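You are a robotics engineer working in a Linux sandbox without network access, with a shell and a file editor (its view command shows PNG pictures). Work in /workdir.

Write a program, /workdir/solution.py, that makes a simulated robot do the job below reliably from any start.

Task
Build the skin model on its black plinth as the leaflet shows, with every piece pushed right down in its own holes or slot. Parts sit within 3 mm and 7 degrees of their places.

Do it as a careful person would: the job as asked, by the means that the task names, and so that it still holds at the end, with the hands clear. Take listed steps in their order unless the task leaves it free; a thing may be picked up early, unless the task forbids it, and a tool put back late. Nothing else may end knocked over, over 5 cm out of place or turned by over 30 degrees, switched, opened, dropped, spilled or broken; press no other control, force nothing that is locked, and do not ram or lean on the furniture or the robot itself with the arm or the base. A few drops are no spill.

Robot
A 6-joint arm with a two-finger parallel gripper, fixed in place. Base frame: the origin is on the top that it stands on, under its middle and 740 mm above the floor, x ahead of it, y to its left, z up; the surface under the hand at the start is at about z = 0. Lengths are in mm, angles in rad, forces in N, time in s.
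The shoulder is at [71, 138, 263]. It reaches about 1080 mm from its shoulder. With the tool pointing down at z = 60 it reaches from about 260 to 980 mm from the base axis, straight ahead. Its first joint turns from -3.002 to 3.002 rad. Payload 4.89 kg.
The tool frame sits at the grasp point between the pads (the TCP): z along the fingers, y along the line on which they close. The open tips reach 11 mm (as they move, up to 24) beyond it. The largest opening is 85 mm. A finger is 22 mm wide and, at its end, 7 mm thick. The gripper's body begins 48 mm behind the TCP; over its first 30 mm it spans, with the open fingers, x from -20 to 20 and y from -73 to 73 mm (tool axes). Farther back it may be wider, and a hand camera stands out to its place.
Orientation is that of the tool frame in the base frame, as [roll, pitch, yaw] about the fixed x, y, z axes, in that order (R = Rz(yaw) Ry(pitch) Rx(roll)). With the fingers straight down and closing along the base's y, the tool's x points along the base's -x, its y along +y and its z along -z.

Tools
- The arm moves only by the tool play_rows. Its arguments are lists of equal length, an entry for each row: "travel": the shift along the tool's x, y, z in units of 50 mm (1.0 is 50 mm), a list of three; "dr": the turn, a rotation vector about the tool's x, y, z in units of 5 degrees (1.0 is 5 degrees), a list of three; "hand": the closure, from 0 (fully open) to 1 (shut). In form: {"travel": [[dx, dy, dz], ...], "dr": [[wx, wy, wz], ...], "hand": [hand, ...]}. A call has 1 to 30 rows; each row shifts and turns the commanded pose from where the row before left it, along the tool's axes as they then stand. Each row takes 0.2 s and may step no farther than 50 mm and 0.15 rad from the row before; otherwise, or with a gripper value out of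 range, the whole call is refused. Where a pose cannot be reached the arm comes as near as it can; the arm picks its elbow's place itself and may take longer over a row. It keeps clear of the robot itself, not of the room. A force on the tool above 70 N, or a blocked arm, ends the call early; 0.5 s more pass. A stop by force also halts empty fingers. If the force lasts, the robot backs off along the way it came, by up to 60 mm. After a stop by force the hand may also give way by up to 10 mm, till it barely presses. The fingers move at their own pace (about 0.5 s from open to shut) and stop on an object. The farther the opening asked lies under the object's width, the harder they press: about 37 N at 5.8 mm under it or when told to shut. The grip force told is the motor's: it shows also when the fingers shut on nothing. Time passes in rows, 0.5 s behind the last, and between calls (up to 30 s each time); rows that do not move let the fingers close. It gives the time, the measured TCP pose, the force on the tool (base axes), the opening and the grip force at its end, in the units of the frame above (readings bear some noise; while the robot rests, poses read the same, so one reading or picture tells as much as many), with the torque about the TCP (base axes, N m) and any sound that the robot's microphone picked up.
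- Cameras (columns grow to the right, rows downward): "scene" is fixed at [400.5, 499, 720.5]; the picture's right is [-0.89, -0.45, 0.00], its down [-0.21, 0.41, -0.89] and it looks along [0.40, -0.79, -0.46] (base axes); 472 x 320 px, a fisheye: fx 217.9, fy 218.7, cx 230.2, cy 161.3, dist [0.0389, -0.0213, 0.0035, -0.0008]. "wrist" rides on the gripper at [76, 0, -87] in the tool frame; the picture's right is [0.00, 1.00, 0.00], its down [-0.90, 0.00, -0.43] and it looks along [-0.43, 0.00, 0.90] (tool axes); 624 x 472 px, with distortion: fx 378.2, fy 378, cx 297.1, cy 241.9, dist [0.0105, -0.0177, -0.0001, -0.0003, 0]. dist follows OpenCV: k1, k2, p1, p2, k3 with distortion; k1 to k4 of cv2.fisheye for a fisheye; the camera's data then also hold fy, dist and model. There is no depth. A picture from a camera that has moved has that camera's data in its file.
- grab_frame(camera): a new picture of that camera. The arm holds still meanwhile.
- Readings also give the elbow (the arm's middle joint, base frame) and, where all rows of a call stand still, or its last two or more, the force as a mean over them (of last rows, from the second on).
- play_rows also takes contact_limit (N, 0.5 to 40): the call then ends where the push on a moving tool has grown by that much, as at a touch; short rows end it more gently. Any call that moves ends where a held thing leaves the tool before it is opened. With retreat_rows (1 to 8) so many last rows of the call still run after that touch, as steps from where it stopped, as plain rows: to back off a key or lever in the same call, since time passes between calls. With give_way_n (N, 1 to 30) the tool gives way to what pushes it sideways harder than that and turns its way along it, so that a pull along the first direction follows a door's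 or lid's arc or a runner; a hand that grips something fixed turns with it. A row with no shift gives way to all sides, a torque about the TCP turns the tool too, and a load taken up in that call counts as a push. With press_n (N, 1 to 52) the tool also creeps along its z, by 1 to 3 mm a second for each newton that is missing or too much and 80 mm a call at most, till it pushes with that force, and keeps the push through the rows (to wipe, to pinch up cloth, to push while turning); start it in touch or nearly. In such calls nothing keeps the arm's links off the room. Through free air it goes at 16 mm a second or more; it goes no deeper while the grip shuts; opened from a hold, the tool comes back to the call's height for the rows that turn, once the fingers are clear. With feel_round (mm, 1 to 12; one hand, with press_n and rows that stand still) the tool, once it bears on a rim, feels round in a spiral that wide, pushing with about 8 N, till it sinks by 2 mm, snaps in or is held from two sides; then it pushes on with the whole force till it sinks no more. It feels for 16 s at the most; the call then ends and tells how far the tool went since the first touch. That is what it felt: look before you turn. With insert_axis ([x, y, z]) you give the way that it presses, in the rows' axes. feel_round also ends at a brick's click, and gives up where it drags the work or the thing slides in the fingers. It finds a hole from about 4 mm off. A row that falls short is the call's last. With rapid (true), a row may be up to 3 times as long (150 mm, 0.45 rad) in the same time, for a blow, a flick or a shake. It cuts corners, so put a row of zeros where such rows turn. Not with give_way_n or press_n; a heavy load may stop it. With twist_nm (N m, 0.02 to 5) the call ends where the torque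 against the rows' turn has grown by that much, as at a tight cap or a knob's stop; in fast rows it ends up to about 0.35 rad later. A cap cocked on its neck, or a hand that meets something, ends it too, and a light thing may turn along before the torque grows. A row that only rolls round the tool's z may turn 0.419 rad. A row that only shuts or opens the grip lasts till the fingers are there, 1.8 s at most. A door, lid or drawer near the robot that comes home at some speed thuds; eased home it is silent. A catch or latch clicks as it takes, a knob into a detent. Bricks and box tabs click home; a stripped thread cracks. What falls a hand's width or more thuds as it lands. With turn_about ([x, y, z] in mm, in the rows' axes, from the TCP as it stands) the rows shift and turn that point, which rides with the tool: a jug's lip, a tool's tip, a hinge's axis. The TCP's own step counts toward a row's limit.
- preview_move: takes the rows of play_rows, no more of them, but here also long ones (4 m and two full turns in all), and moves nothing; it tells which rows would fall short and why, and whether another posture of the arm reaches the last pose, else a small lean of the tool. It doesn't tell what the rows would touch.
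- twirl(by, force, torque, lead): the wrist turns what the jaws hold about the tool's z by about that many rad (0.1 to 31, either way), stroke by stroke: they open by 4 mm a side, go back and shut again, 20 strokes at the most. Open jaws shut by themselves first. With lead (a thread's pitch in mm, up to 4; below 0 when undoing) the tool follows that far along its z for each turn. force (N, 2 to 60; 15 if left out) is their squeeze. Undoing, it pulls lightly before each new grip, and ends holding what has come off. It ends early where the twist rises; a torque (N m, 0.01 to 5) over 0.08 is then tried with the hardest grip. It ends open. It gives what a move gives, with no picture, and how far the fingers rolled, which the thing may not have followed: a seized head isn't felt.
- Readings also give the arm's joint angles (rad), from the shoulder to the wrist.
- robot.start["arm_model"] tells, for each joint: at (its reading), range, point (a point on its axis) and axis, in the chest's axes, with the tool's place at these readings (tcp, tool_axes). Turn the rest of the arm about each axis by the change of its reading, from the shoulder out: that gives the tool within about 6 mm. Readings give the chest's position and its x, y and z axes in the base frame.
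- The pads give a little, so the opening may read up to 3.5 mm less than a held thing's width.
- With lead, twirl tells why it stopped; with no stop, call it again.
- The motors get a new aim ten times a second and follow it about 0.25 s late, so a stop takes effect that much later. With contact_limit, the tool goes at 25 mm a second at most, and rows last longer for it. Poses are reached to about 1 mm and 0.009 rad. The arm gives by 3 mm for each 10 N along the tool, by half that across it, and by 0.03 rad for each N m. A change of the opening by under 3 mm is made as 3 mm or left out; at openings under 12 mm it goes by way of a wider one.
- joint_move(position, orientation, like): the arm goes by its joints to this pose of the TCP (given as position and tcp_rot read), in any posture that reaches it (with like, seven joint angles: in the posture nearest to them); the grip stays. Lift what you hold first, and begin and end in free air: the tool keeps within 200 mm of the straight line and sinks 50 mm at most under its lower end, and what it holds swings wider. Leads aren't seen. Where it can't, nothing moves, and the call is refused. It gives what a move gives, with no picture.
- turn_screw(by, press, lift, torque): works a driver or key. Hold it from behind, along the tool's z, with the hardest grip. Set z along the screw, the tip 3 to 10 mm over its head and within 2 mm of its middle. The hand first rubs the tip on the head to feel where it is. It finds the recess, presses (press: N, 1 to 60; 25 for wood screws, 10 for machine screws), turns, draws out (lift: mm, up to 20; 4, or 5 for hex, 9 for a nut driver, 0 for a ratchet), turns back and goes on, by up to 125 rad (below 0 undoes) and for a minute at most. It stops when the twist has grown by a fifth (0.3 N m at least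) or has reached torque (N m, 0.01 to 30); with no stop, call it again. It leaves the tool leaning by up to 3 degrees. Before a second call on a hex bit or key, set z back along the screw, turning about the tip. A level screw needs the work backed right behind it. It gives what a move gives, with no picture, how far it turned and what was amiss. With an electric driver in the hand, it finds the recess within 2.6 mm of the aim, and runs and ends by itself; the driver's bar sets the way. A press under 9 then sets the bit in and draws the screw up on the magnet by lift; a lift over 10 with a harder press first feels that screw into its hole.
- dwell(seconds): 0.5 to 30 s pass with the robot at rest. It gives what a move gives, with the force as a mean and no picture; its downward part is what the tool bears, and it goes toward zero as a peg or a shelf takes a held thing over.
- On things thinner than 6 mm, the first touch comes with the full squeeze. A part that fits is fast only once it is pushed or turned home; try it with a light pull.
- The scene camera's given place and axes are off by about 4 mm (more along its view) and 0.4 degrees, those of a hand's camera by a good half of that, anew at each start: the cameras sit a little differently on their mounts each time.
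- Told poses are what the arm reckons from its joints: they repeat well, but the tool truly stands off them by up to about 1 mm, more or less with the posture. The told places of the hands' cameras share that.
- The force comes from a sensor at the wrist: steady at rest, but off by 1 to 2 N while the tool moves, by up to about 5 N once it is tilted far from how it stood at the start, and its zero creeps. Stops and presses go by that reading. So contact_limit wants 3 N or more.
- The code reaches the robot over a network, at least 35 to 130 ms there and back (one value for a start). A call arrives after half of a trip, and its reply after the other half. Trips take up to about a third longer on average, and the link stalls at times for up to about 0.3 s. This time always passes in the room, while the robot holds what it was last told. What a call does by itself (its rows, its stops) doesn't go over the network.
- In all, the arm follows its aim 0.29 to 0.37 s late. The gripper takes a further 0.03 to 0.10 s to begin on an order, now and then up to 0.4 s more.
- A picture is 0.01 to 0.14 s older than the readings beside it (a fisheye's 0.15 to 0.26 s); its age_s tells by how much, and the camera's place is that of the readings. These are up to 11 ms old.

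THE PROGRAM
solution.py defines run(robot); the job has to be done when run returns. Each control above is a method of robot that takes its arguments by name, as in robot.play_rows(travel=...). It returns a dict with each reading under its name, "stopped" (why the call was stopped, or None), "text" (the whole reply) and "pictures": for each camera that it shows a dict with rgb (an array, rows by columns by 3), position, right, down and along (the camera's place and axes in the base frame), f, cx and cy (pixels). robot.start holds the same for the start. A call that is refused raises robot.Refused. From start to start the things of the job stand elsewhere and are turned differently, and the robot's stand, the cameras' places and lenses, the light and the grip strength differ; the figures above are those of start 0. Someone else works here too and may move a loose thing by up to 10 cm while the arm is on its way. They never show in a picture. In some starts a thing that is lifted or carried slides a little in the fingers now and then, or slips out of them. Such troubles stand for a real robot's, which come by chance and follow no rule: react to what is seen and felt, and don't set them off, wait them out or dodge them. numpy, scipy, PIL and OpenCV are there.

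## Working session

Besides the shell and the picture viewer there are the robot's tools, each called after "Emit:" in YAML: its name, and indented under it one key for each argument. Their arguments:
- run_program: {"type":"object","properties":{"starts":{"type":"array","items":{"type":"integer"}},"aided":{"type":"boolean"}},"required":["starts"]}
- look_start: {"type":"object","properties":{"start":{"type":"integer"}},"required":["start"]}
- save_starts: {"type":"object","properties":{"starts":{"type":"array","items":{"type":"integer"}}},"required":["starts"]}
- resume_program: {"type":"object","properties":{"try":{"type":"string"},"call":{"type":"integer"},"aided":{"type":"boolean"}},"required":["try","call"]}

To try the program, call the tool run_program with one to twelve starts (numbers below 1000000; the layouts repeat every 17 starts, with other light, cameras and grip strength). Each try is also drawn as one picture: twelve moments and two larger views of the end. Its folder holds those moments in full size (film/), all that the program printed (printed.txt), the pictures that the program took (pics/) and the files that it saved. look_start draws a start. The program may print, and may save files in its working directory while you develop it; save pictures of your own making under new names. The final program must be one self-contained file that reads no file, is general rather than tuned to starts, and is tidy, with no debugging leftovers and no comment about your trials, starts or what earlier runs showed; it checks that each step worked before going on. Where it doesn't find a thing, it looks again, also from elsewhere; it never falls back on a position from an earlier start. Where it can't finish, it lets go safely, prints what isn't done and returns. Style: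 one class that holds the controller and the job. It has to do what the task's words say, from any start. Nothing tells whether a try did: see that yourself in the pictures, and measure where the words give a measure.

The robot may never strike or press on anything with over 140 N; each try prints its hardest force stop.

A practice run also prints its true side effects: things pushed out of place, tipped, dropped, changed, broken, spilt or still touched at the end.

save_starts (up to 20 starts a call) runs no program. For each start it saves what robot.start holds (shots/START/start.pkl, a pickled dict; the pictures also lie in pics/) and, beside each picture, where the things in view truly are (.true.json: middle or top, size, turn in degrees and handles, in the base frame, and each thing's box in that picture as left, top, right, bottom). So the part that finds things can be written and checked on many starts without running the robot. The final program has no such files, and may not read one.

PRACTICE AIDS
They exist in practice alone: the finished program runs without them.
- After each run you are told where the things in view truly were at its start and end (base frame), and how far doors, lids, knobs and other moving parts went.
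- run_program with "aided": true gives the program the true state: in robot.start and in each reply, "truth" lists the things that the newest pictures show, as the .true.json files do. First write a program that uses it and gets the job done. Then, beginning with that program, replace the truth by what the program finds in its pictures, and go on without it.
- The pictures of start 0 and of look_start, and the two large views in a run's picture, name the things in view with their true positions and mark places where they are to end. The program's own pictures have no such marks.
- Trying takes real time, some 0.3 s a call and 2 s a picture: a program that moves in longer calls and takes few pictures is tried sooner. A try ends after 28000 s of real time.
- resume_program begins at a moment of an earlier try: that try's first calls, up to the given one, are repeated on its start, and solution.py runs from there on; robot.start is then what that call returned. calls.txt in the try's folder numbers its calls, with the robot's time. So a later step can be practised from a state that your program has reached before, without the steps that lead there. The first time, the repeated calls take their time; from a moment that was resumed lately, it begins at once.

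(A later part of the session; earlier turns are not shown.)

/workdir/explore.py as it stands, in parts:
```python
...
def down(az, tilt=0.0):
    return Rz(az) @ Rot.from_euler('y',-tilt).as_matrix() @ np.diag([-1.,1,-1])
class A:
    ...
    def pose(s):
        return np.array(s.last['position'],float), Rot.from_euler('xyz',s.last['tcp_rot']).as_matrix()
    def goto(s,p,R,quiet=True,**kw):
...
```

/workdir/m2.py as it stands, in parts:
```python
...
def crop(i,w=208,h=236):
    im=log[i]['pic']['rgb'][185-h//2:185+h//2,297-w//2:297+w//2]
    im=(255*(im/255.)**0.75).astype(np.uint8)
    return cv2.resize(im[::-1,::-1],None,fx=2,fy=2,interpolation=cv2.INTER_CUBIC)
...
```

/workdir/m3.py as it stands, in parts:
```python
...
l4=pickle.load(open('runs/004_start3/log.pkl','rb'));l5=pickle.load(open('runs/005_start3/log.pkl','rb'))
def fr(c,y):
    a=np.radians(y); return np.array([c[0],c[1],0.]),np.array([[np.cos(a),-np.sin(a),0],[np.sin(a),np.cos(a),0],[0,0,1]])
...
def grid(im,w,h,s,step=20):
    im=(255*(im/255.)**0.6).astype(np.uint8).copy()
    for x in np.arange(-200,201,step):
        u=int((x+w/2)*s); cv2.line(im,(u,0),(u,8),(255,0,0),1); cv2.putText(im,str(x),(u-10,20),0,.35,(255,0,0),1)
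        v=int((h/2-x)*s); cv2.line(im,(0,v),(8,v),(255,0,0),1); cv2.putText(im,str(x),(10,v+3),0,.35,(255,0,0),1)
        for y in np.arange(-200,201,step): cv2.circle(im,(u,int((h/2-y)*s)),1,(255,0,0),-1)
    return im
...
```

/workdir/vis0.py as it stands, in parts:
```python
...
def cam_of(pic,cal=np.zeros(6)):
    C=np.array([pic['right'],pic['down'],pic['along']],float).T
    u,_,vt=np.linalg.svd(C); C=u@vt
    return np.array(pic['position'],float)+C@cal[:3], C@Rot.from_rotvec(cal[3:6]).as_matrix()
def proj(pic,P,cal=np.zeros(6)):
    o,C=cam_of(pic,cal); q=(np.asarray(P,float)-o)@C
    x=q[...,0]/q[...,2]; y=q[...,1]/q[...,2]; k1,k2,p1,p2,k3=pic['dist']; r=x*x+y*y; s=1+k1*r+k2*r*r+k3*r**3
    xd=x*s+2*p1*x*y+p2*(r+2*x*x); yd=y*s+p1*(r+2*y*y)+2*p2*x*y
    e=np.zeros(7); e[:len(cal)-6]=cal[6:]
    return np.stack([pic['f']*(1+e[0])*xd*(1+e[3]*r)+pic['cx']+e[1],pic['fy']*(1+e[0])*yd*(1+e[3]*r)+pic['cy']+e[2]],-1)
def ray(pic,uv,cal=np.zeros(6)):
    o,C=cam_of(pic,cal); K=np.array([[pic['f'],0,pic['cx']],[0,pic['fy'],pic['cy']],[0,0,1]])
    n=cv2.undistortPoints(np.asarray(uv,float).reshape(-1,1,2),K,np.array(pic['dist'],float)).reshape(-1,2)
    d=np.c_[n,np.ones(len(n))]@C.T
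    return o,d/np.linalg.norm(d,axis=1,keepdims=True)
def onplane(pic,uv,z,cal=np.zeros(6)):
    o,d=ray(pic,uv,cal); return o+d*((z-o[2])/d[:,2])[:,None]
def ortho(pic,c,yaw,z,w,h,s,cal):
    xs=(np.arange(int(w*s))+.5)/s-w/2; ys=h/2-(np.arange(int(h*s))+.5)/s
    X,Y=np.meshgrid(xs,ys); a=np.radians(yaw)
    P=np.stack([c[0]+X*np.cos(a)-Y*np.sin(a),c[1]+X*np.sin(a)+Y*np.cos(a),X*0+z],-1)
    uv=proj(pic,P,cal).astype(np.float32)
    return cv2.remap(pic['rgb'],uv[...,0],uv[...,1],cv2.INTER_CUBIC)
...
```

View /workdir/v/a.png

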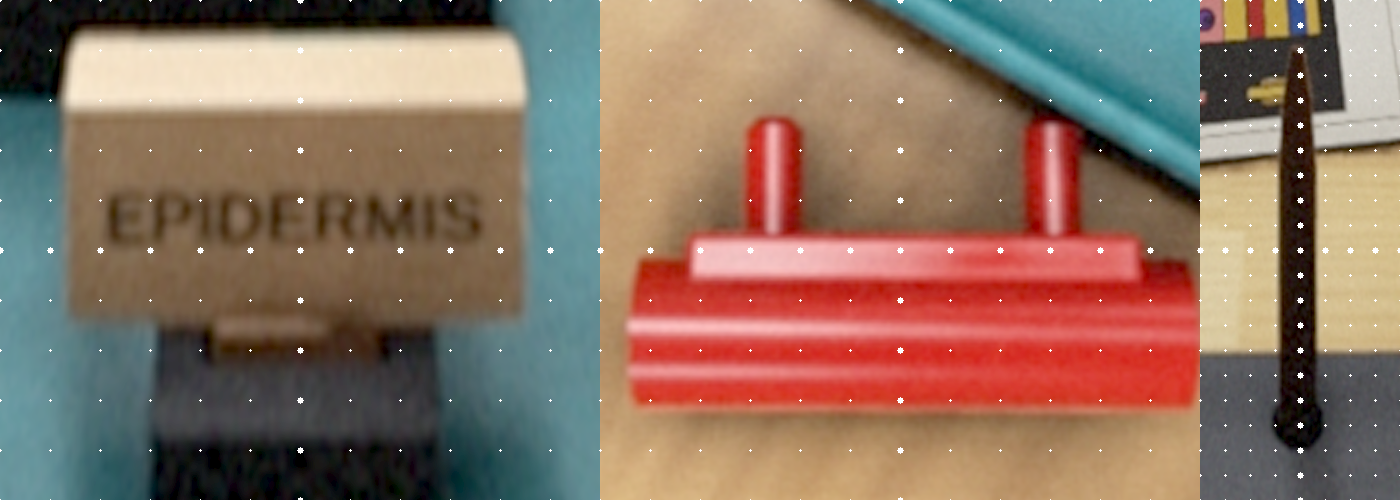

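```bash
cd /workdir; cat > solution.py <<'E'
import sys; sys.path.insert(0,'/workdir')
from explore import *
def run(robot):
    a=A(robot)
    p,R=a.pose()
    a.goto([p[0],p[1],400],R)
    a.goto([600,-100,400],R)
    sc=robot.start['pictures']['scene']; c=sc['position']+sc['along']*300
    print(c)
    az=np.arctan2(sc['along'][1],sc['along'][0])
    S=[]
    for h,da in ((0,0),(0.7,0),(0.7,-np.pi/2)):
        a.hand=h; a.goto(c-[0,0,70],down(az+da)); robot.dwell(seconds=0.5); r=robot.grab_frame(camera='scene'); S.append((r['pictures']['scene'],a.pose()))
    pickle.dump(S,open('scene.pkl','wb'))
    a.hand=1.0
    a.goto([600,-100,400],down(0))
    P=np.array([700,-10,100.]); R=down(0.8)
    a.goto(P,R,quiet=False)
    z=dict(travel=[[0,0,0]]*2,dr=[[0,0,0]]*2,hand=[1]*2)
    for i in range(2):
        a.last=robot.play_rows(**z); print('still',a.last['position'],a.last['tcp_rot'],a.last['contact_force'])
    for i in range(3): a.goto(P,R,quiet=False)
    for d in (0.3,0.3,0.3,-0.3,-0.3,-0.3,1,-1):
        p0,R0=a.pose()
        a.last=robot.play_rows(travel=[[d/50,0,0]],dr=[[0,0,0]],hand=[1]); print(d,np.round(R0.T@(a.pose()[0]-p0),2))
    for h in (1.0,0.35,0.0):
      for v in (1.0,4.0):
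        a.hand=h
        a.goto([700,-10,35],R)
        t=a.last['time_s']
        a.last=robot.play_rows(travel=[[0,0,v/50]]*30,dr=[[0,0,0]]*30,hand=[h]*30,contact_limit=4)
        print(h,v,a.last['finger_gap'],a.last['position'],a.last['contact_force'],a.last['stopped'],a.last['time_s']-t)
        a.last=robot.dwell(seconds=0.5); print('   ',a.last['position'],a.last['contact_force'])
    a.hand=1; a.goto([700,-10,35],R); a.goto([700,-10,27],R)
    for i in range(10):
        a.last=robot.play_rows(travel=[[0,0,1/50]]+[[0,0,0]]*3,dr=[[0,0,0]]*4,hand=[1]*4); print(i,a.last['position'],a.last['contact_force'])
    a.last=robot.play_rows(**z); print('still',a.last['position'],a.last['contact_force'])
    a.last=robot.play_rows(travel=[[0,0,0]]*5,dr=[[0,0,0]]*5,hand=[1]*5,press_n=15); print(a.last['text'])
    a.last=robot.play_rows(**z); print('still',a.last['position'],a.last['contact_force'])
    a.goto([700,-10,100],R,quiet=False)
E
```

```text
(no output)
```

Emit:
run_program:
  starts: [3]

```text
start 3: the program ran to its end; ended at 92 s after 60 calls; force stops 0; side effects: none; picture: runs/006_start3/film.png
truly, at the start (base frame, mm): skin model plinth middle [561.0, -4.0, 50.0], turned 132.0 degrees; fat layer middle [342.0, -121.0, 19.0], turned 46.0 degrees; dermis layer middle [402.0, -178.0, 24.0], turned 46.0 degrees; epidermis layer middle [502.0, -186.0, 11.0], turned 35.0 degrees; model artery middle [805.0, 325.0, 6.0], turned -166.0 degrees; model vein middle [883.0, 287.0, 15.0], turned -119.0 degrees; model sweat gland middle [820.0, 103.0, 23.0], turned -32.0 degrees; model mole middle [766.0, 81.0, 17.0], turned 119.0 degrees; model oil gland middle [822.0, 183.0, 24.0], turned 147.0 degrees; model hair middle [662.0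, 184.0, 57.0], turned 44.0 degrees; model hair middle [687.0, 208.0, 57.0], turned 44.0 degrees; model hair middle [712.0, 233.0, 57.0], turned 44.0 degrees; epidermis name tab middle [739.0, 198.0, 22.0], turned 44.0 degrees; dermis name tab middle [785.0, 243.0, 22.0], turned 44.0 degrees; fat name tab middle [692.0, 153.0, 22.0], turned 44.0 degrees; skin model leaflet middle [390.0, 218.0, 133.0], turned 51.0 degrees
truly, at the end (base frame, mm): skin model plinth middle [561.0, -4.0, 50.0], turned 132.0 degrees; fat layer middle [342.0, -121.0, 19.0], turned 46.0 degrees; dermis layer middle [402.0, -178.0, 24.0], turned 46.0 degrees; epidermis layer middle [502.0, -186.0, 11.0], turned 35.0 degrees; model sweat gland middle [820.0, 103.0, 23.0], turned -32.0 degrees; model hair middle [662.0, 184.0, 57.0], turned 44.0 degrees; fat name tab middle [692.0, 153.0, 22.0], turned 44.0 degrees; model parts tray middle [765.0, 179.0, 18.0], turned 44.0 degrees; layer tray middle [402.0, -178.0, 7.0], turned 46.0 degrees; skin model leaflet middle [401.0, 201.0, 133.0], turned 56.0 degrees
] [0.4, -0.7, 0.3] stopped in row 15: the force on the tool changed by as much as was asked; the commanded pose now lies on the row's line, as far along as the tool got 3.5
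    [699.8, -9.9, 24.8] [0.4, -0.6, 0.3]
1.0 4.0 0.0 [699.9, -10.2, 24.7] [-0.2, -0.3, 1.1] stopped in row 5: the force on the tool changed by as much as was asked; the commanded pose now lies on the row's line, as far along as the tool got 1.5
    [699.9, -10.2, 24.7] [-0.1, -0.4, 0.5]
0.35 1.0 55.7 [700.3, -9.4, 20.8] [0.4, -0.4, 0.9] stopped in row 17: the force on the tool changed by as much as was asked; the commanded pose now lies on the row's line, as far along as the tool got 3.8999999999999986
    [700.3, -9.4, 20.8] [0.4, -0.6, 1.0]
0.35 4.0 55.7 [699.7, -10.3, 20.9] [0.7, -0.1, 1.2] stopped in row 6: the force on the tool changed by as much as was asked; the commanded pose now lies on the row's line, as far along as the tool got 1.7000000000000028
    [699.8, -10.4, 21.0] [0.0, -0.2, 0.9]
0.0 1.0 85.1 [700.3, -9.6, 11.8] [0.2, 0.1, 0.9] stopped in row 26: the force on the tool changed by as much as was asked; the commanded pose now lies on the row's line, as far along as the tool got 5.899999999999999
    [700.3, -9.7, 11.9] [0.5, -0.1, 1.0]
0.0 4.0 85.1 [699.6, -10.0, 11.6] [-0.4, 0.5, 1.3] stopped in row 8: the force on the tool changed by as much as was asked; the commanded pose now lies on the row's line, as far along as the tool got 2.200000000000003
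    [699.7, -10.1, 11.6] [0.1, 0.4, 0.7]
0 [700.2, -9.3, 26.4] [0.4, -0.1, 0.0]
1 [700.2, -9.4, 25.4] [0.0, -0.5, 0.4]
2 [700.3, -9.4, 24.7] [-0.5, -0.1, 1.0]
3 [700.3, -9.4, 24.6] [-0.7, 0.2, 2.9]
4 [700.3, -9.4, 24.6] [-1.7, 0.0, 5.1]
5 [700.3, -9.4, 24.6] [-2.4, 0.3, 7.9]
6 [700.3, -9.4, 24.6] [-3.6, 0.4, 10.2]
7 [700.3, -9.4, 24.6] [-4.1, 0.7, 12.5]
8 [700.3, -9.4, 24.6] [-5.1, 0.6, 15.0]
9 [700.3, -9.4, 24.6] [-6.1, 0.9, 17.4]
still [700.3, -9.4, 24.6] [-5.8, 0.9, 17.2]
time_s: 88.9
position: [700.3, -9.4, 24.6]
tcp_rot: [-3.141, 0.0, -2.339]
contact_force: [-5.3, 0.8, 14.9]
mean force: [-5.35, 0.73, 15.59]
moment: [0.04, 0.06, 0.0]
finger_gap: 0.0
gripper_force: 29.7
joint angles: [-0.225, 0.74, 0.0, 1.744, 2.484, 1.571, -1.028]
elbow: [340.9, -57.1, 576.9]
joints allow a turn about the tool's z of: [4.014, -1.92]
chest position: [-0.1, 0.0, 263.1]
chest axes: [[1.0, 0.0, 0.0003], [0.0, 1.0, 0.0], [-0.0003, 0.0, 1.0]]
still [700.4, -9.4, 24.6] [-5.4, 0.6, 14.8]
goto [ 0.5 -0.2 -5.7] [-0.0006 -0.     -0.0054] None 91.5
```

```bash
cd /workdir; head -22 runs/006_start3/printed.txt | cut -c1-200; cat > m5.py <<'E'
from m3 import *
S=pickle.load(open('runs/006_start3/scene.pkl','rb'))
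def fish(pic,P):
    o,C=cam_of(pic); q=(P-o)@C; r=np.hypot(q[...,0],q[...,1]); t=np.arctan2(r,q[...,2]); k=pic['dist']
    td=t*(1+k[0]*t**2+k[1]*t**4+k[2]*t**6+k[3]*t**8)
    return np.stack([pic['f']*td*q[...,0]/r+pic['cx'],pic['fy']*td*q[...,1]/r+pic['cy']],-1)
def side(pic,f,c,u,v,xr,yr,s,step):
    xs=np.arange(xr[0],xr[1],1/s); ys=np.arange(yr[0],yr[1],1/s)
    X,Y=np.meshgrid(xs,ys); P=np.array(c,float)+X[...,None]*u+Y[...,None]*v
    uv=f(pic,P).astype(np.float32); im=cv2.remap(pic['rgb'],uv[...,0],uv[...,1],cv2.INTER_CUBIC)
    im=(255*(im/255.)**0.5).astype(np.uint8)
    for a in np.arange(-400,401,step):
        for b in np.arange(-400,401,step): cv2.circle(im,(int((a-xr[0])*s),int((b-yr[0])*s)),3 if a==0 or b==0 else 1,(255,0,0),-1)
    return im
o=[]
for i,(pic,(p,R)) in enumerate(S):
    o.append(side(pic,fish,p,R[:,1] if i<2 else R[:,0],R[:,2],(-130,130),(-300,40),2,20))
o2=[]
for i in (22,25,28):
    l=l5[i]; p=np.array(l['last']['position']); R=Rot.from_euler('xyz',l['last']['tcp_rot']).as_matrix()
    o2.append(side(l['pic'],lambda a,b:proj(a,b,cal),p+R[:,0]*11,R[:,1],R[:,2],(0,520/6),(-50,30),6,10)[:,:520])
Image.fromarray(np.vstack([np.hstack(o),np.hstack(o2)])).save('v/a.png')
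E
python m5.py
```

```text
[ 361.78 -243.13  652.44]
goto [ 0.8 -0.4 -0.2] [-0.0046  0.004  -0.0004] None 21.3
still [700.7, -10.4, 99.9] [-3.137, 0.004, -2.342] [0.1, -0.8, 0.9]
still [700.7, -10.4, 99.8] [-3.137, 0.004, -2.342] [-0.1, -0.9, 0.8]
goto [ 0.1  0.  -0.5] [-0.0004 -0.005   0.0066] None 24.9
goto [ 0.  -0.3  0.6] [ 0.0016  0.004  -0.0024] None 26.2
goto [-0.2  0.1 -0.3] [ 0.0004 -0.005  -0.0024] None 27.5
0.3 [ 0.07 -0.07  0.  ]
0.3 [0. 0. 0.]
0.3 [ 1.06 -0.2  -0.09]
-0.3 [-0.07  0.07 -0.  ]
-0.3 [-1.35  0.2  -0.01]
-0.3 [ 0.07 -0.07  0.  ]
1 [ 1.27 -0.13  0.11]
-1 [-0.99  0.13 -0.  ]
1.0 1.0 0.0 [699.8, -9.9, 24.8] [0.4, -0.7, 0.3] stopped in row 15: the force on the tool changed by as much as was asked; the commanded pose now lies on the row's line, as far along as the tool got 3
    [699.8, -9.9, 24.8] [0.4, -0.6, 0.3]
1.0 4.0 0.0 [699.9, -10.2, 24.7] [-0.2, -0.3, 1.1] stopped in row 5: the force on the tool changed by as much as was asked; the commanded pose now lies on the row's line, as far along as the tool got 
    [699.9, -10.2, 24.7] [-0.1, -0.4, 0.5]
0.35 1.0 55.7 [700.3, -9.4, 20.8] [0.4, -0.4, 0.9] stopped in row 17: the force on the tool changed by as much as was asked; the commanded pose now lies on the row's line, as far along as the tool got
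    [700.3, -9.4, 20.8] [0.4, -0.6, 1.0]
0.35 4.0 55.7 [699.7, -10.3, 20.9] [0.7, -0.1, 1.2] stopped in row 6: the force on the tool changed by as much as was asked; the commanded pose now lies on the row's line, as far along as the tool got
```

View /workdir/v/a.png

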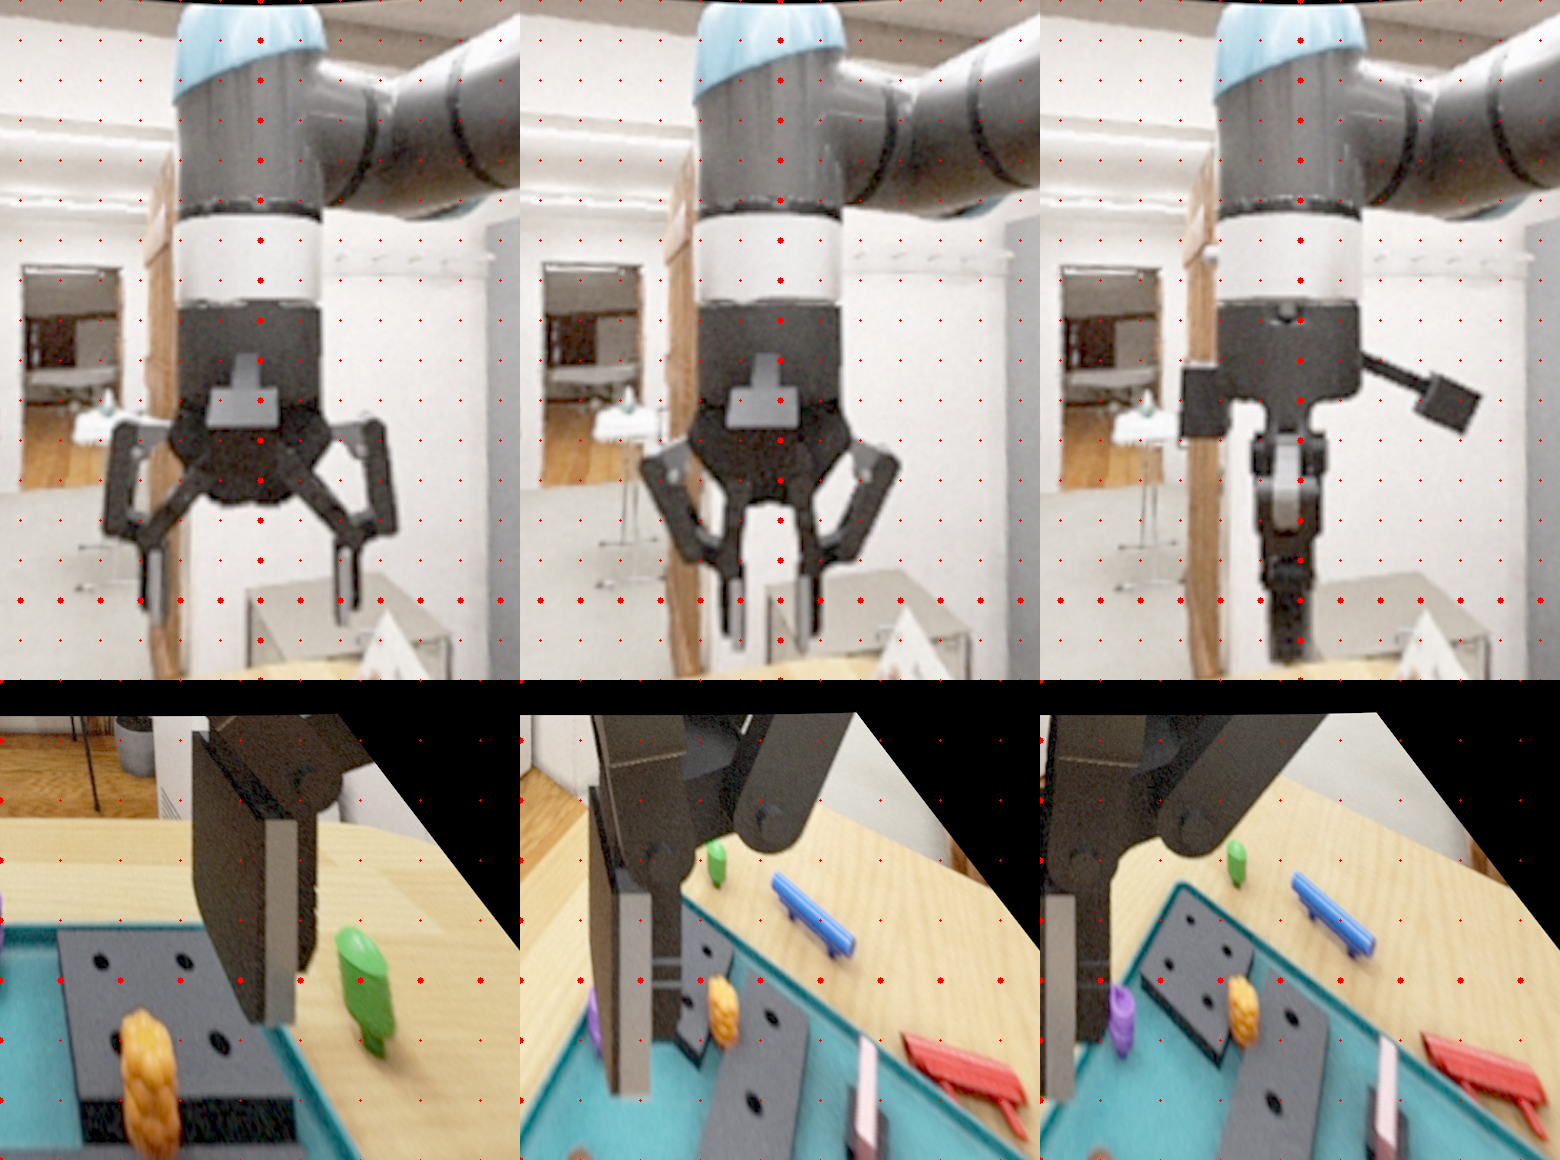

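```bash
cd /workdir; ls runs/006_start3/film; python - <<'E'
from PIL import Image
import glob
F=sorted(glob.glob('/workdir/runs/006_start3/film/*'))[:6]
L=[Image.open(f) for f in F]; print(L[0].size)
w,h=L[0].size
L=[x.crop((0,int(h*.45),int(w*.62),h)).resize((560,336)) for x in L]
o=Image.new('RGB',(1680,672))
for i,x in enumerate(L): o.paste(x,(i%3*560,i//3*336))
o.save('/workdir/v/a.png')
E
cat > solution.py <<'E'
import sys; sys.path.insert(0,'/workdir')
from explore import *
def run(robot):
    a=A(robot)
    a.goto([600,-50,200],down(0)); a.hand=0.8; a.goto([600,-50,200],down(0))
    D=[]
    for ax in range(6):
        for d in [1]*14+[-1]*14:
            v=np.zeros(6); v[ax]=d*(0.2 if ax<3 else 0.002)
            a.last=robot.play_rows(travel=[(v[:3]/50).tolist()],dr=[(v[3:]/np.radians(5)).tolist()],hand=[.8]); D.append((v,a.pose(),a.last['joint angles']))
    for k in range(10):
        for d in (1,-1):
            v=np.zeros(6); v[2]=d*5
            a.last=robot.play_rows(travel=[(v[:3]/50).tolist()],dr=[[0,0,0]],hand=[.8]); D.append((v,a.pose(),a.last['joint angles']))
    pickle.dump(D,open('D.pkl','wb'))
E
```

```text
00_0s.png
01_9s.png
02_11s.png
03_21s.png
04_27s.png
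05_40s.png
06_46s.png
07_62s.png
08_68s.png
09_80s.png
10_86s.png
11_92s.png
(640, 400)
```

View /workdir/v/a.png

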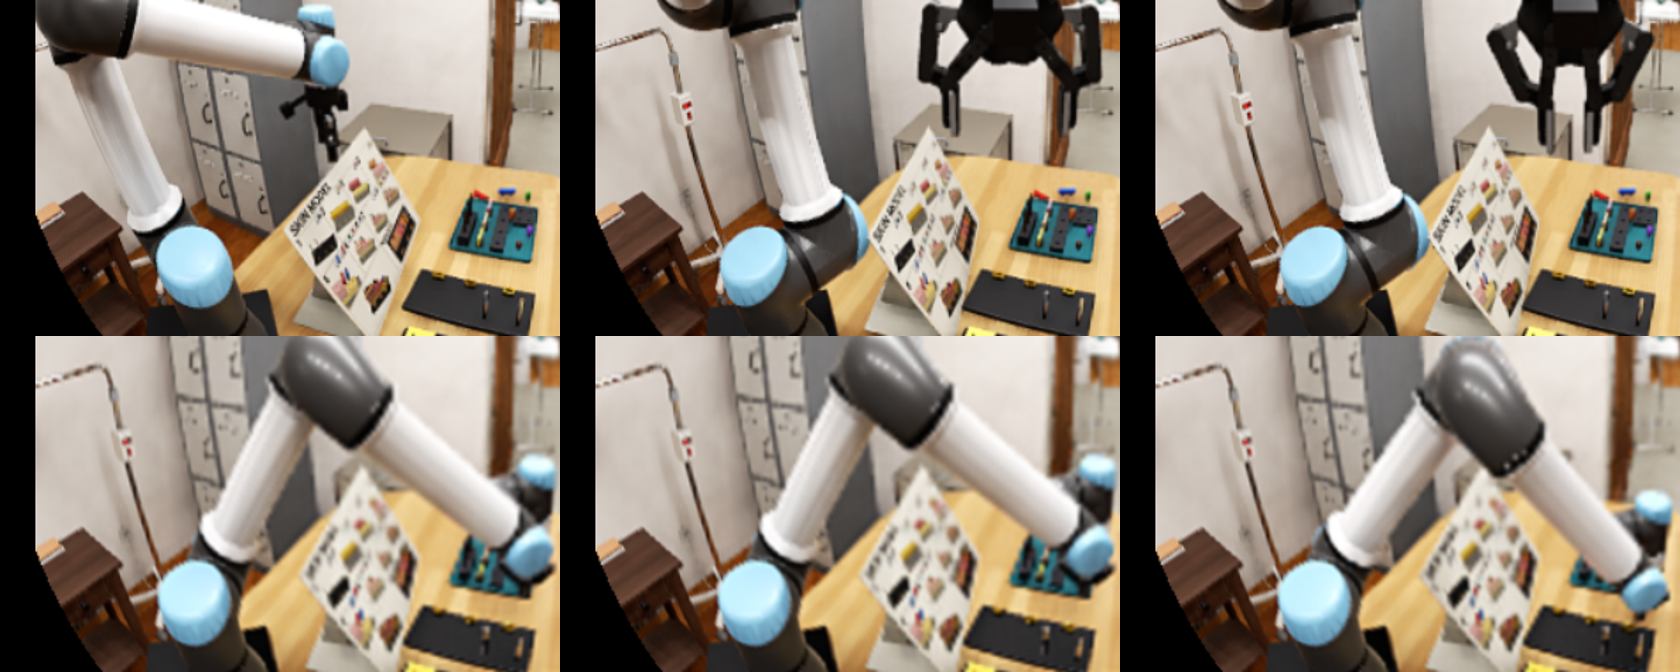

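Emit:
run_program:
  starts: [4]

```text
start 4: the program ran to its end; ended at 161 s after 190 calls; force stops 0; side effects: none; picture: runs/007_start4/film.png
truly, at the start (base frame, mm): skin model plinth middle [560.0, -39.0, 50.0], turned 122.0 degrees; fat layer middle [293.0, -188.0, 19.0], turned 48.0 degrees; dermis layer middle [355.0, -244.0, 24.0], turned 48.0 degrees; epidermis layer middle [417.0, -299.0, 11.0], turned 48.0 degrees; model artery middle [930.0, 237.0, 15.0], turned 133.0 degrees; model vein middle [863.0, 279.0, 6.0], turned 144.0 degrees; model sweat gland middle [814.0, 109.0, 12.0], turned 39.0 degrees; model mole middle [776.0, 82.0, 17.0], turned -176.0 degrees; model oil gland middle [963.0, 222.0, 18.0], turned 146.0 degrees; model nerve ending middle [734.0, 272.0, 24.0], turned -87.0 degrees; model hair middle [668.0, 181.0, 57.0], turned 45.0 degrees; model hair middle [693.0, 205.0, 57.0], turned 45.0 degrees; model hair middle [718.0, 230.0, 57.0], turned 45.0 degrees; epidermis name tab middle [745.0, 196.0, 22.0], turned 45.0 degrees; dermis name tab middle [790.0, 242.0, 22.0], turned 45.0 degrees; fat name tab middle [699.0, 150.0, 22.0], turned 45.0 degrees
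truly, at the end (base frame, mm): skin model plinth middle [560.0, -39.0, 50.0], turned 122.0 degrees; fat layer middle [293.0, -188.0, 19.0], turned 48.0 degrees; dermis layer middle [355.0, -244.0, 24.0], turned 48.0 degrees; epidermis layer middle [417.0, -299.0, 11.0], turned 48.0 degrees; model artery middle [930.0, 237.0, 15.0], turned 133.0 degrees; model vein middle [863.0, 279.0, 6.0], turned 144.0 degrees; model sweat gland middle [814.0, 109.0, 12.0], turned 39.0 degrees; model mole middle [776.0, 82.0, 17.0], turned -176.0 degrees; model oil gland middle [963.0, 222.0, 18.0], turned 146.0 degrees; model hair middle [668.0, 181.0, 57.0], turned 45.0 degrees; model hair middle [693.0, 205.0, 57.0], turned 45.0 degrees; epidermis name tab middle [745.0, 196.0, 22.0], turned 45.0 degrees; dermis name tab middle [790.0, 242.0, 22.0], turned 45.0 degrees; fat name tab middle [699.0, 150.0, 22.0], turned 45.0 degrees; model parts tray middle [771.0, 177.0, 18.0], turned 45.0 degrees; skin model leaflet middle [427.0, 246.0, 133.0], turned 44.0 degrees
```

```bash
cd /workdir; python - <<'E'
import pickle,numpy as np
from scipy.spatial.transform import Rotation as Rot
np.set_printoptions(linewidth=200,suppress=True)
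D=pickle.load(open('runs/007_start4/D.pkl','rb'))
p0,R0=D[0][1]; c=np.zeros(6)
for i,(v,(p,R),q) in enumerate(D):
    c+=v
    if i<28 or 28<=i<44 or 84<=i<100 or 140<=i<152 or i>=168 and i<178: print(i,np.round(c[:3],1),np.round(c[3:]*1e3),np.round(R0.T@(p-p0),1),np.round(Rot.from_matrix(R0.T@R).as_rotvec()*1e3).astype(int),np.round((np.array(q)-D[0][2])*1e3).astype(int)[[0,1,3,4,5,6]])
E
```

```text
0 [0.2 0.  0. ] [0. 0. 0.] [0. 0. 0.] [0 0 0] [0 0 0 0 0 0]
1 [0.4 0.  0. ] [0. 0. 0.] [0. 0. 0.] [0 0 0] [0 0 0 0 0 0]
2 [0.6 0.  0. ] [0. 0. 0.] [ 1.1 -0.6 -0.2] [0 0 0] [-2 -2  1  2  0 -2]
3 [0.8 0.  0. ] [0. 0. 0.] [ 1.1 -0.5 -0.2] [0 0 0] [-2 -2  1  2  0 -2]
4 [1. 0. 0.] [0. 0. 0.] [ 1.1 -0.6 -0.2] [0 0 0] [-2 -2  1  2  0 -2]
5 [1.2 0.  0. ] [0. 0. 0.] [ 1.1 -0.5 -0.2] [0 0 0] [-2 -2  1  2  0 -2]
6 [1.4 0.  0. ] [0. 0. 0.] [ 1.6  0.4 -0.2] [0 0 0] [ 0 -2  3  2  0  0]
7 [1.6 0.  0. ] [0. 0. 0.] [ 1.6  0.4 -0.2] [0 0 0] [ 0 -2  3  2  0  0]
8 [1.8 0.  0. ] [0. 0. 0.] [ 2.3 -0.2  0. ] [0 0 0] [-2 -3  5  3  0 -2]
9 [2. 0. 0.] [0. 0. 0.] [ 2.3 -0.2  0. ] [0 0 0] [-2 -3  5  3  0 -2]
10 [2.2 0.  0. ] [0. 0. 0.] [ 2.3 -0.1  0. ] [0 0 0] [-2 -3  5  3  0 -2]
11 [2.4 0.  0. ] [0. 0. 0.] [ 2.3 -0.1  0. ] [0 0 0] [-2 -3  5  3  0 -2]
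12 [2.6 0.  0. ] [0. 0. 0.] [ 2.3 -0.2  0. ] [0 0 0] [-2 -3  5  3  0 -2]
13 [2.8 0.  0. ] [0. 0. 0.] [ 2.3 -0.2  0. ] [0 0 0] [-2 -3  5  3  0 -2]
14 [2.6 0.  0. ] [0. 0. 0.] [ 2.3 -0.1  0. ] [0 0 0] [-2 -3  5  3  0 -2]
15 [2.4 0.  0. ] [0. 0. 0.] [ 2.3 -0.1  0. ] [0 0 0] [-2 -3  5  3  0 -2]
16 [2.2 0.  0. ] [0. 0. 0.] [ 2.3 -0.2  0. ] [0 0 0] [-2 -3  5  3  0 -2]
17 [2. 0. 0.] [0. 0. 0.] [ 2.3 -0.2  0. ] [0 0 0] [-2 -3  5  3  0 -2]
18 [1.8 0.  0. ] [0. 0. 0.] [ 2.3 -0.2  0. ] [0 0 0] [-2 -3  5  3  0 -2]
19 [1.6 0.  0. ] [0. 0. 0.] [ 2.3 -0.1  0. ] [0 0 0] [-2 -3  5  3  0 -2]
20 [1.4 0.  0. ] [0. 0. 0.] [ 2.3 -0.2  0. ] [0 0 0] [-2 -3  5  3  0 -2]
21 [1.2 0.  0. ] [0. 0. 0.] [1.6 0.4 0. ] [0 0 0] [ 0 -2  3  2  0  0]
22 [1. 0. 0.] [0. 0. 0.] [1.6 0.3 0. ] [0 0 0] [ 0 -2  3  2  0  0]
23 [0.8 0.  0. ] [0. 0. 0.] [1.6 0.3 0. ] [0 0 0] [ 0 -2  3  2  0  0]
24 [0.6 0.  0. ] [0. 0. 0.] [ 1.1 -0.6  0. ] [0 0 0] [-2  0  1  2  0 -2]
25 [0.4 0.  0. ] [0. 0. 0.] [ 1.1 -0.6 -0.1] [0 0 0] [-2  0  1  2  0 -2]
26 [0.2 0.  0. ] [0. 0. 0.] [ 1.1 -0.6  0. ] [0 0 0] [-2  0  1  2  0 -2]
27 [0. 0. 0.] [0. 0. 0.] [0.1 0.1 0. ] [0 0 0] [0 2 0 2 0 0]
28 [0.  0.2 0. ] [0. 0. 0.] [0.1 0.1 0. ] [0 0 0] [0 0 0 2 0 0]
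29 [0.  0.4 0. ] [0. 0. 0.] [0.1 0.1 0. ] [0 0 0] [0 2 0 2 0 0]
30 [0.  0.6 0. ] [0. 0. 0.] [0.1 0.1 0. ] [0 0 0] [0 2 0 2 0 0]
31 [0.  0.8 0. ] [0. 0. 0.] [0.1 0.1 0. ] [0 0 0] [0 2 0 2 0 0]
32 [0. 1. 0.] [0. 0. 0.] [ 0.8  1.  -0.8] [0 0 0] [ 1 -2  0  0  0  1]
33 [0.  1.2 0. ] [0. 0. 0.] [ 0.8  0.9 -0.8] [0 0 0] [ 1 -2  0  0  0  1]
34 [0.  1.4 0. ] [0. 0. 0.] [ 0.8  0.9 -0.8] [0 0 0] [ 1 -2  0  0  0  1]
35 [0.  1.6 0. ] [0. 0. 0.] [-0.1  1.6 -0.9] [0 0 0] [ 3  0 -2 -2  0  3]
36 [0.  1.8 0. ] [0. 0. 0.] [-0.2  1.6 -0.8] [0 0 0] [ 3  0 -2 -2  0  3]
37 [0. 2. 0.] [0. 0. 0.] [-0.1  1.6 -0.8] [0 0 0] [ 3  0 -2 -2  0  3]
38 [0.  2.2 0. ] [0. 0. 0.] [ 0.4  2.2 -0.9] [0 0 0] [ 3 -2  0  0  0  3]
39 [0.  2.4 0. ] [0. 0. 0.] [ 0.4  2.2 -0.9] [0 0 0] [ 3 -2  0  0  0  3]
40 [0.  2.6 0. ] [0. 0. 0.] [ 0.4  2.2 -0.9] [0 0 0] [ 3 -2  0  0  0  3]
41 [0.  2.8 0. ] [0. 0. 0.] [ 0.4  2.2 -0.9] [0 0 0] [ 3 -2  0  0  0  3]
42 [0.  2.6 0. ] [0. 0. 0.] [ 0.4  2.2 -0.9] [0 0 0] [ 3 -2  0  0  0  3]
43 [0.  2.4 0. ] [0. 0. 0.] [ 0.4  2.2 -0.9] [0 0 0] [ 3 -2  0  0  0  3]
84 [0. 0. 0.] [2. 0. 0.] [ 0.2  0.2 -0.6] [0 0 0] [0 0 0 0 0 0]
85 [0. 0. 0.] [4. 0. 0.] [ 0.1  0.2 -0.7] [ 7 -5  0] [ 3 -2  3 10  5  3]
86 [0. 0. 0.] [6. 0. 0.] [ 0.2  0.3 -0.6] [ 7 -5  0] [ 3 -2  3 10  5  3]
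87 [0. 0. 0.] [8. 0. 0.] [ 0.2  0.3 -0.6] [ 7 -5  0] [ 3 -2  3 10  5  3]
88 [0. 0. 0.] [10.  0.  0.] [ 0.2  0.3 -0.6] [ 7 -5  0] [ 3 -2  3 10  5  3]
89 [0. 0. 0.] [12.  0.  0.] [ 0.2  0.3 -0.6] [ 7 -5  0] [ 3 -2  3 10  5  3]
90 [0. 0. 0.] [14.  0.  0.] [ 0.2  0.2 -0.6] [20 -4  1] [ 8 -2  3 12 17  8]
91 [0. 0. 0.] [16.  0.  0.] [ 0.3  0.2 -0.6] [20 -4  1] [ 8 -2  3 12 17  8]
92 [0. 0. 0.] [18.  0.  0.] [ 0.3  0.2 -0.6] [20 -4  1] [ 8 -2  3 12 17  8]
93 [0. 0. 0.] [20.  0.  0.] [ 0.2  0.2 -0.6] [20 -4  1] [ 8 -2  3 12 17  8]
94 [0. 0. 0.] [22.  0.  0.] [ 0.3  0.2 -0.6] [20 -4  1] [ 8 -2  3 12 17  8]
95 [0. 0. 0.] [24.  0.  0.] [ 0.3  0.2 -0.6] [20 -4  1] [ 8 -2  3 12 17  8]
96 [0. 0. 0.] [26.  0.  0.] [ 0.3  0.3 -0.6] [27 -9  0] [10 -3  8 21 22 10]
97 [0. 0. 0.] [28.  0.  0.] [ 0.3  0.3 -0.6] [27 -9  0] [10 -3  8 21 22 10]
98 [0. 0. 0.] [26.  0.  0.] [ 0.3  0.3 -0.6] [27 -9  0] [10 -3  8 21 22 10]
99 [0. 0. 0.] [24.  0.  0.] [ 0.3  0.3 -0.6] [27 -9  0] [10 -3  8 21 22 10]
140 [0. 0. 0.] [0. 0. 2.] [ 0.2  0.1 -0.4] [ 0 -2  0] [0 0 0 2 0 0]
141 [0. 0. 0.] [0. 0. 4.] [ 0.2  0.1 -0.4] [ 0 -2  0] [0 0 0 2 0 0]
142 [0. 0. 0.] [0. 0. 6.] [ 0.3  0.1 -0.4] [0 0 9] [0 0 0 2 0 8]
143 [0. 0. 0.] [0. 0. 8.] [ 0.3  0.1 -0.4] [0 0 9] [0 0 0 2 0 8]
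144 [0. 0. 0.] [ 0.  0. 10.] [ 0.2  0.1 -0.4] [ 0 -2  9] [0 0 0 2 0 8]
145 [0. 0. 0.] [ 0.  0. 12.] [ 0.3  0.1 -0.4] [ 0 -2  9] [0 0 0 2 0 8]
146 [0. 0. 0.] [ 0.  0. 14.] [ 0.3  0.1 -0.4] [0 0 9] [0 0 0 2 0 8]
147 [0. 0. 0.] [ 0.  0. 16.] [ 0.3  0.1 -0.3] [ 1  0 18] [ 0  0  0  2  0 17]
148 [0. 0. 0.] [ 0.  0. 18.] [ 0.2  0.1 -0.3] [ 1 -2 18] [ 0  0  0  2  0 17]
149 [0. 0. 0.] [ 0.  0. 20.] [ 0.3  0.1 -0.3] [ 1 -2 18] [ 0  0  0  2  0 17]
150 [0. 0. 0.] [ 0.  0. 22.] [ 0.2  0.1 -0.3] [ 1 -2 18] [ 0  0  0  2  0 17]
151 [0. 0. 0.] [ 0.  0. 24.] [ 0.3  0.1 -0.3] [ 1  0 27] [ 0  0  0  2  0 26]
168 [0. 0. 5.] [0. 0. 0.] [ 0.2 -0.   4.2] [ 1 -2  1] [ 0  7  5 12  0  0]
169 [0. 0. 0.] [0. 0. 0.] [ 0.6  0.2 -0.3] [1 0 1] [0 0 0 0 0 0]
170 [0. 0. 5.] [0. 0. 0.] [0.1 0.2 4.6] [1 0 1] [ 0  9  5 14  0  0]
171 [0. 0. 0.] [0. 0. 0.] [0.1 0.3 0. ] [1 0 1] [0 0 0 2 0 0]
172 [0. 0. 5.] [0. 0. 0.] [-0.1 -0.   4.1] [ 1 -2  1] [ 0  7  3 12  0  0]
173 [0. 0. 0.] [0. 0. 0.] [ 0.5  0.4 -0.1] [1 0 1] [0 0 0 0 0 0]
174 [0. 0. 5.] [0. 0. 0.] [0.1 0.2 4.2] [ 1 -2  1] [ 0  7  5 14  0  0]
175 [0. 0. 0.] [0. 0. 0.] [ 0.2  0.4 -0.6] [1 0 1] [0 0 0 0 0 0]
176 [0. 0. 5.] [0. 0. 0.] [-0.   0.3  4.2] [ 1 -2  1] [ 0  7  5 14  0  0]
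177 [0. 0. 0.] [0. 0. 0.] [ 0.1 -0.3 -0.8] [1 0 1] [ 0  0 -2  0  0  0]
```

```bash
cd /workdir; cat > m6.py <<'E'
from m3 import *
import json
def load(f):
    p=json.load(open(f+'.json')); p['rgb']=np.array(Image.open(f+'.png').convert('RGB')); return p
def tri(obs):
    A=np.zeros((3,3));b=np.zeros(3)
    for p,uv in obs:
        o,d=ray(p,[uv],cal); M=np.eye(3)-np.outer(d[0],d[0]); A+=M;b+=M@o
    return np.linalg.solve(A,b)
P={k:load(f'runs/003_start3/pics/{k}_wrist') for k in('005','007','009','012','014','016','018','021')}
LF=fr([390,218],51); loc=lambda X:np.round((X-LF[0])@LF[1],1)
f=lambda x,y:(623.5-x/1.5,471.5-y/1.5)
print('top left',loc(tri([(P['007'],f(285,161)),(P['012'],f(951-936,161))])))
print('top right',loc(tri([(P['016'],f(697,876-708)),(P['021'],((779-695)*624/529,(905-600)*472/400))])))
print('bottom right',loc(onplane(P['018'],[f(1654-936,1350-708)],2,cal)[0]),'bl',loc(onplane(P['009'],[f(270,633)],2,cal)[0]))
s=pickle.load(open('shots/3/start.pkl','rb'))['pictures']['wrist']
print('base corner',loc(onplane(s,[(433,233)],2,cal)[0]),loc(onplane(s,[(371,192)],2,cal)[0]),loc(onplane(s,[(163,16)],2,cal)[0]),loc(onplane(s,[(287,297)],2,cal)[0]))
PF=fr([561,-4.5],132); loc=lambda X:np.round((X-PF[0])@PF[1],2)
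def c2(i,x,y): return (l5[i]['pic'],(297+104-0.5-(x+.5)/2,185+118-0.5-(y+.5)/2))
for nm,obs in dict(tip2=[c2(6,50,149),c2(7,632-416,219)]).items(): print(nm,loc(tri(obs)))
print(loc(onplane(*(lambda a:(a[0],[a[1]]))(c2(6,368,149)),99,cal)[0]),loc(onplane(*(lambda a:(a[0],[a[1]]))(c2(6,50,149)),99,cal)[0]),loc(onplane(*(lambda a:(a[0],[a[1]]))(c2(7,216,219)),99,cal)[0]))
a=grid(ortho(l4[5]['pic'],[402+100*np.sin(np.radians(46))+100*np.cos(np.radians(46)),-178-100*np.cos(np.radians(46))+100*np.sin(np.radians(46))],46,14,100,80,6,cal),100,80,6,10)
b=grid(ortho(l5[10]['pic'],(PF[0]+PF[1]@[10,-45,0])[:2],132,24.5,50,40,12,cal),50,40,12,5)
c=grid(ortho(l5[8]['pic'],(PF[0]+PF[1]@[-41,36,0])[:2],132,97,50,40,12,cal),50,40,12,5)
Image.fromarray(np.hstack([a,b,c])).save('v/a.png')
E
python m6.py
```

```text
top left [-207.8   52.9  266.2]
top right [218.6  73.1 260.5]
bottom right [211.9 -96.8   2. ] bl [-211.1  -93.4    2. ]
base corner [213.4  92.2   2. ] [127.1  83.3   2. ] [-124.3   85.1    2. ] [140.4 -76.1   2. ]
tip2 [-41.8   33.71  97.71]
[-114.07   34.63   99.  ] [-42.24  35.14  99.  ] [-41.74  34.16  99.  ]
```

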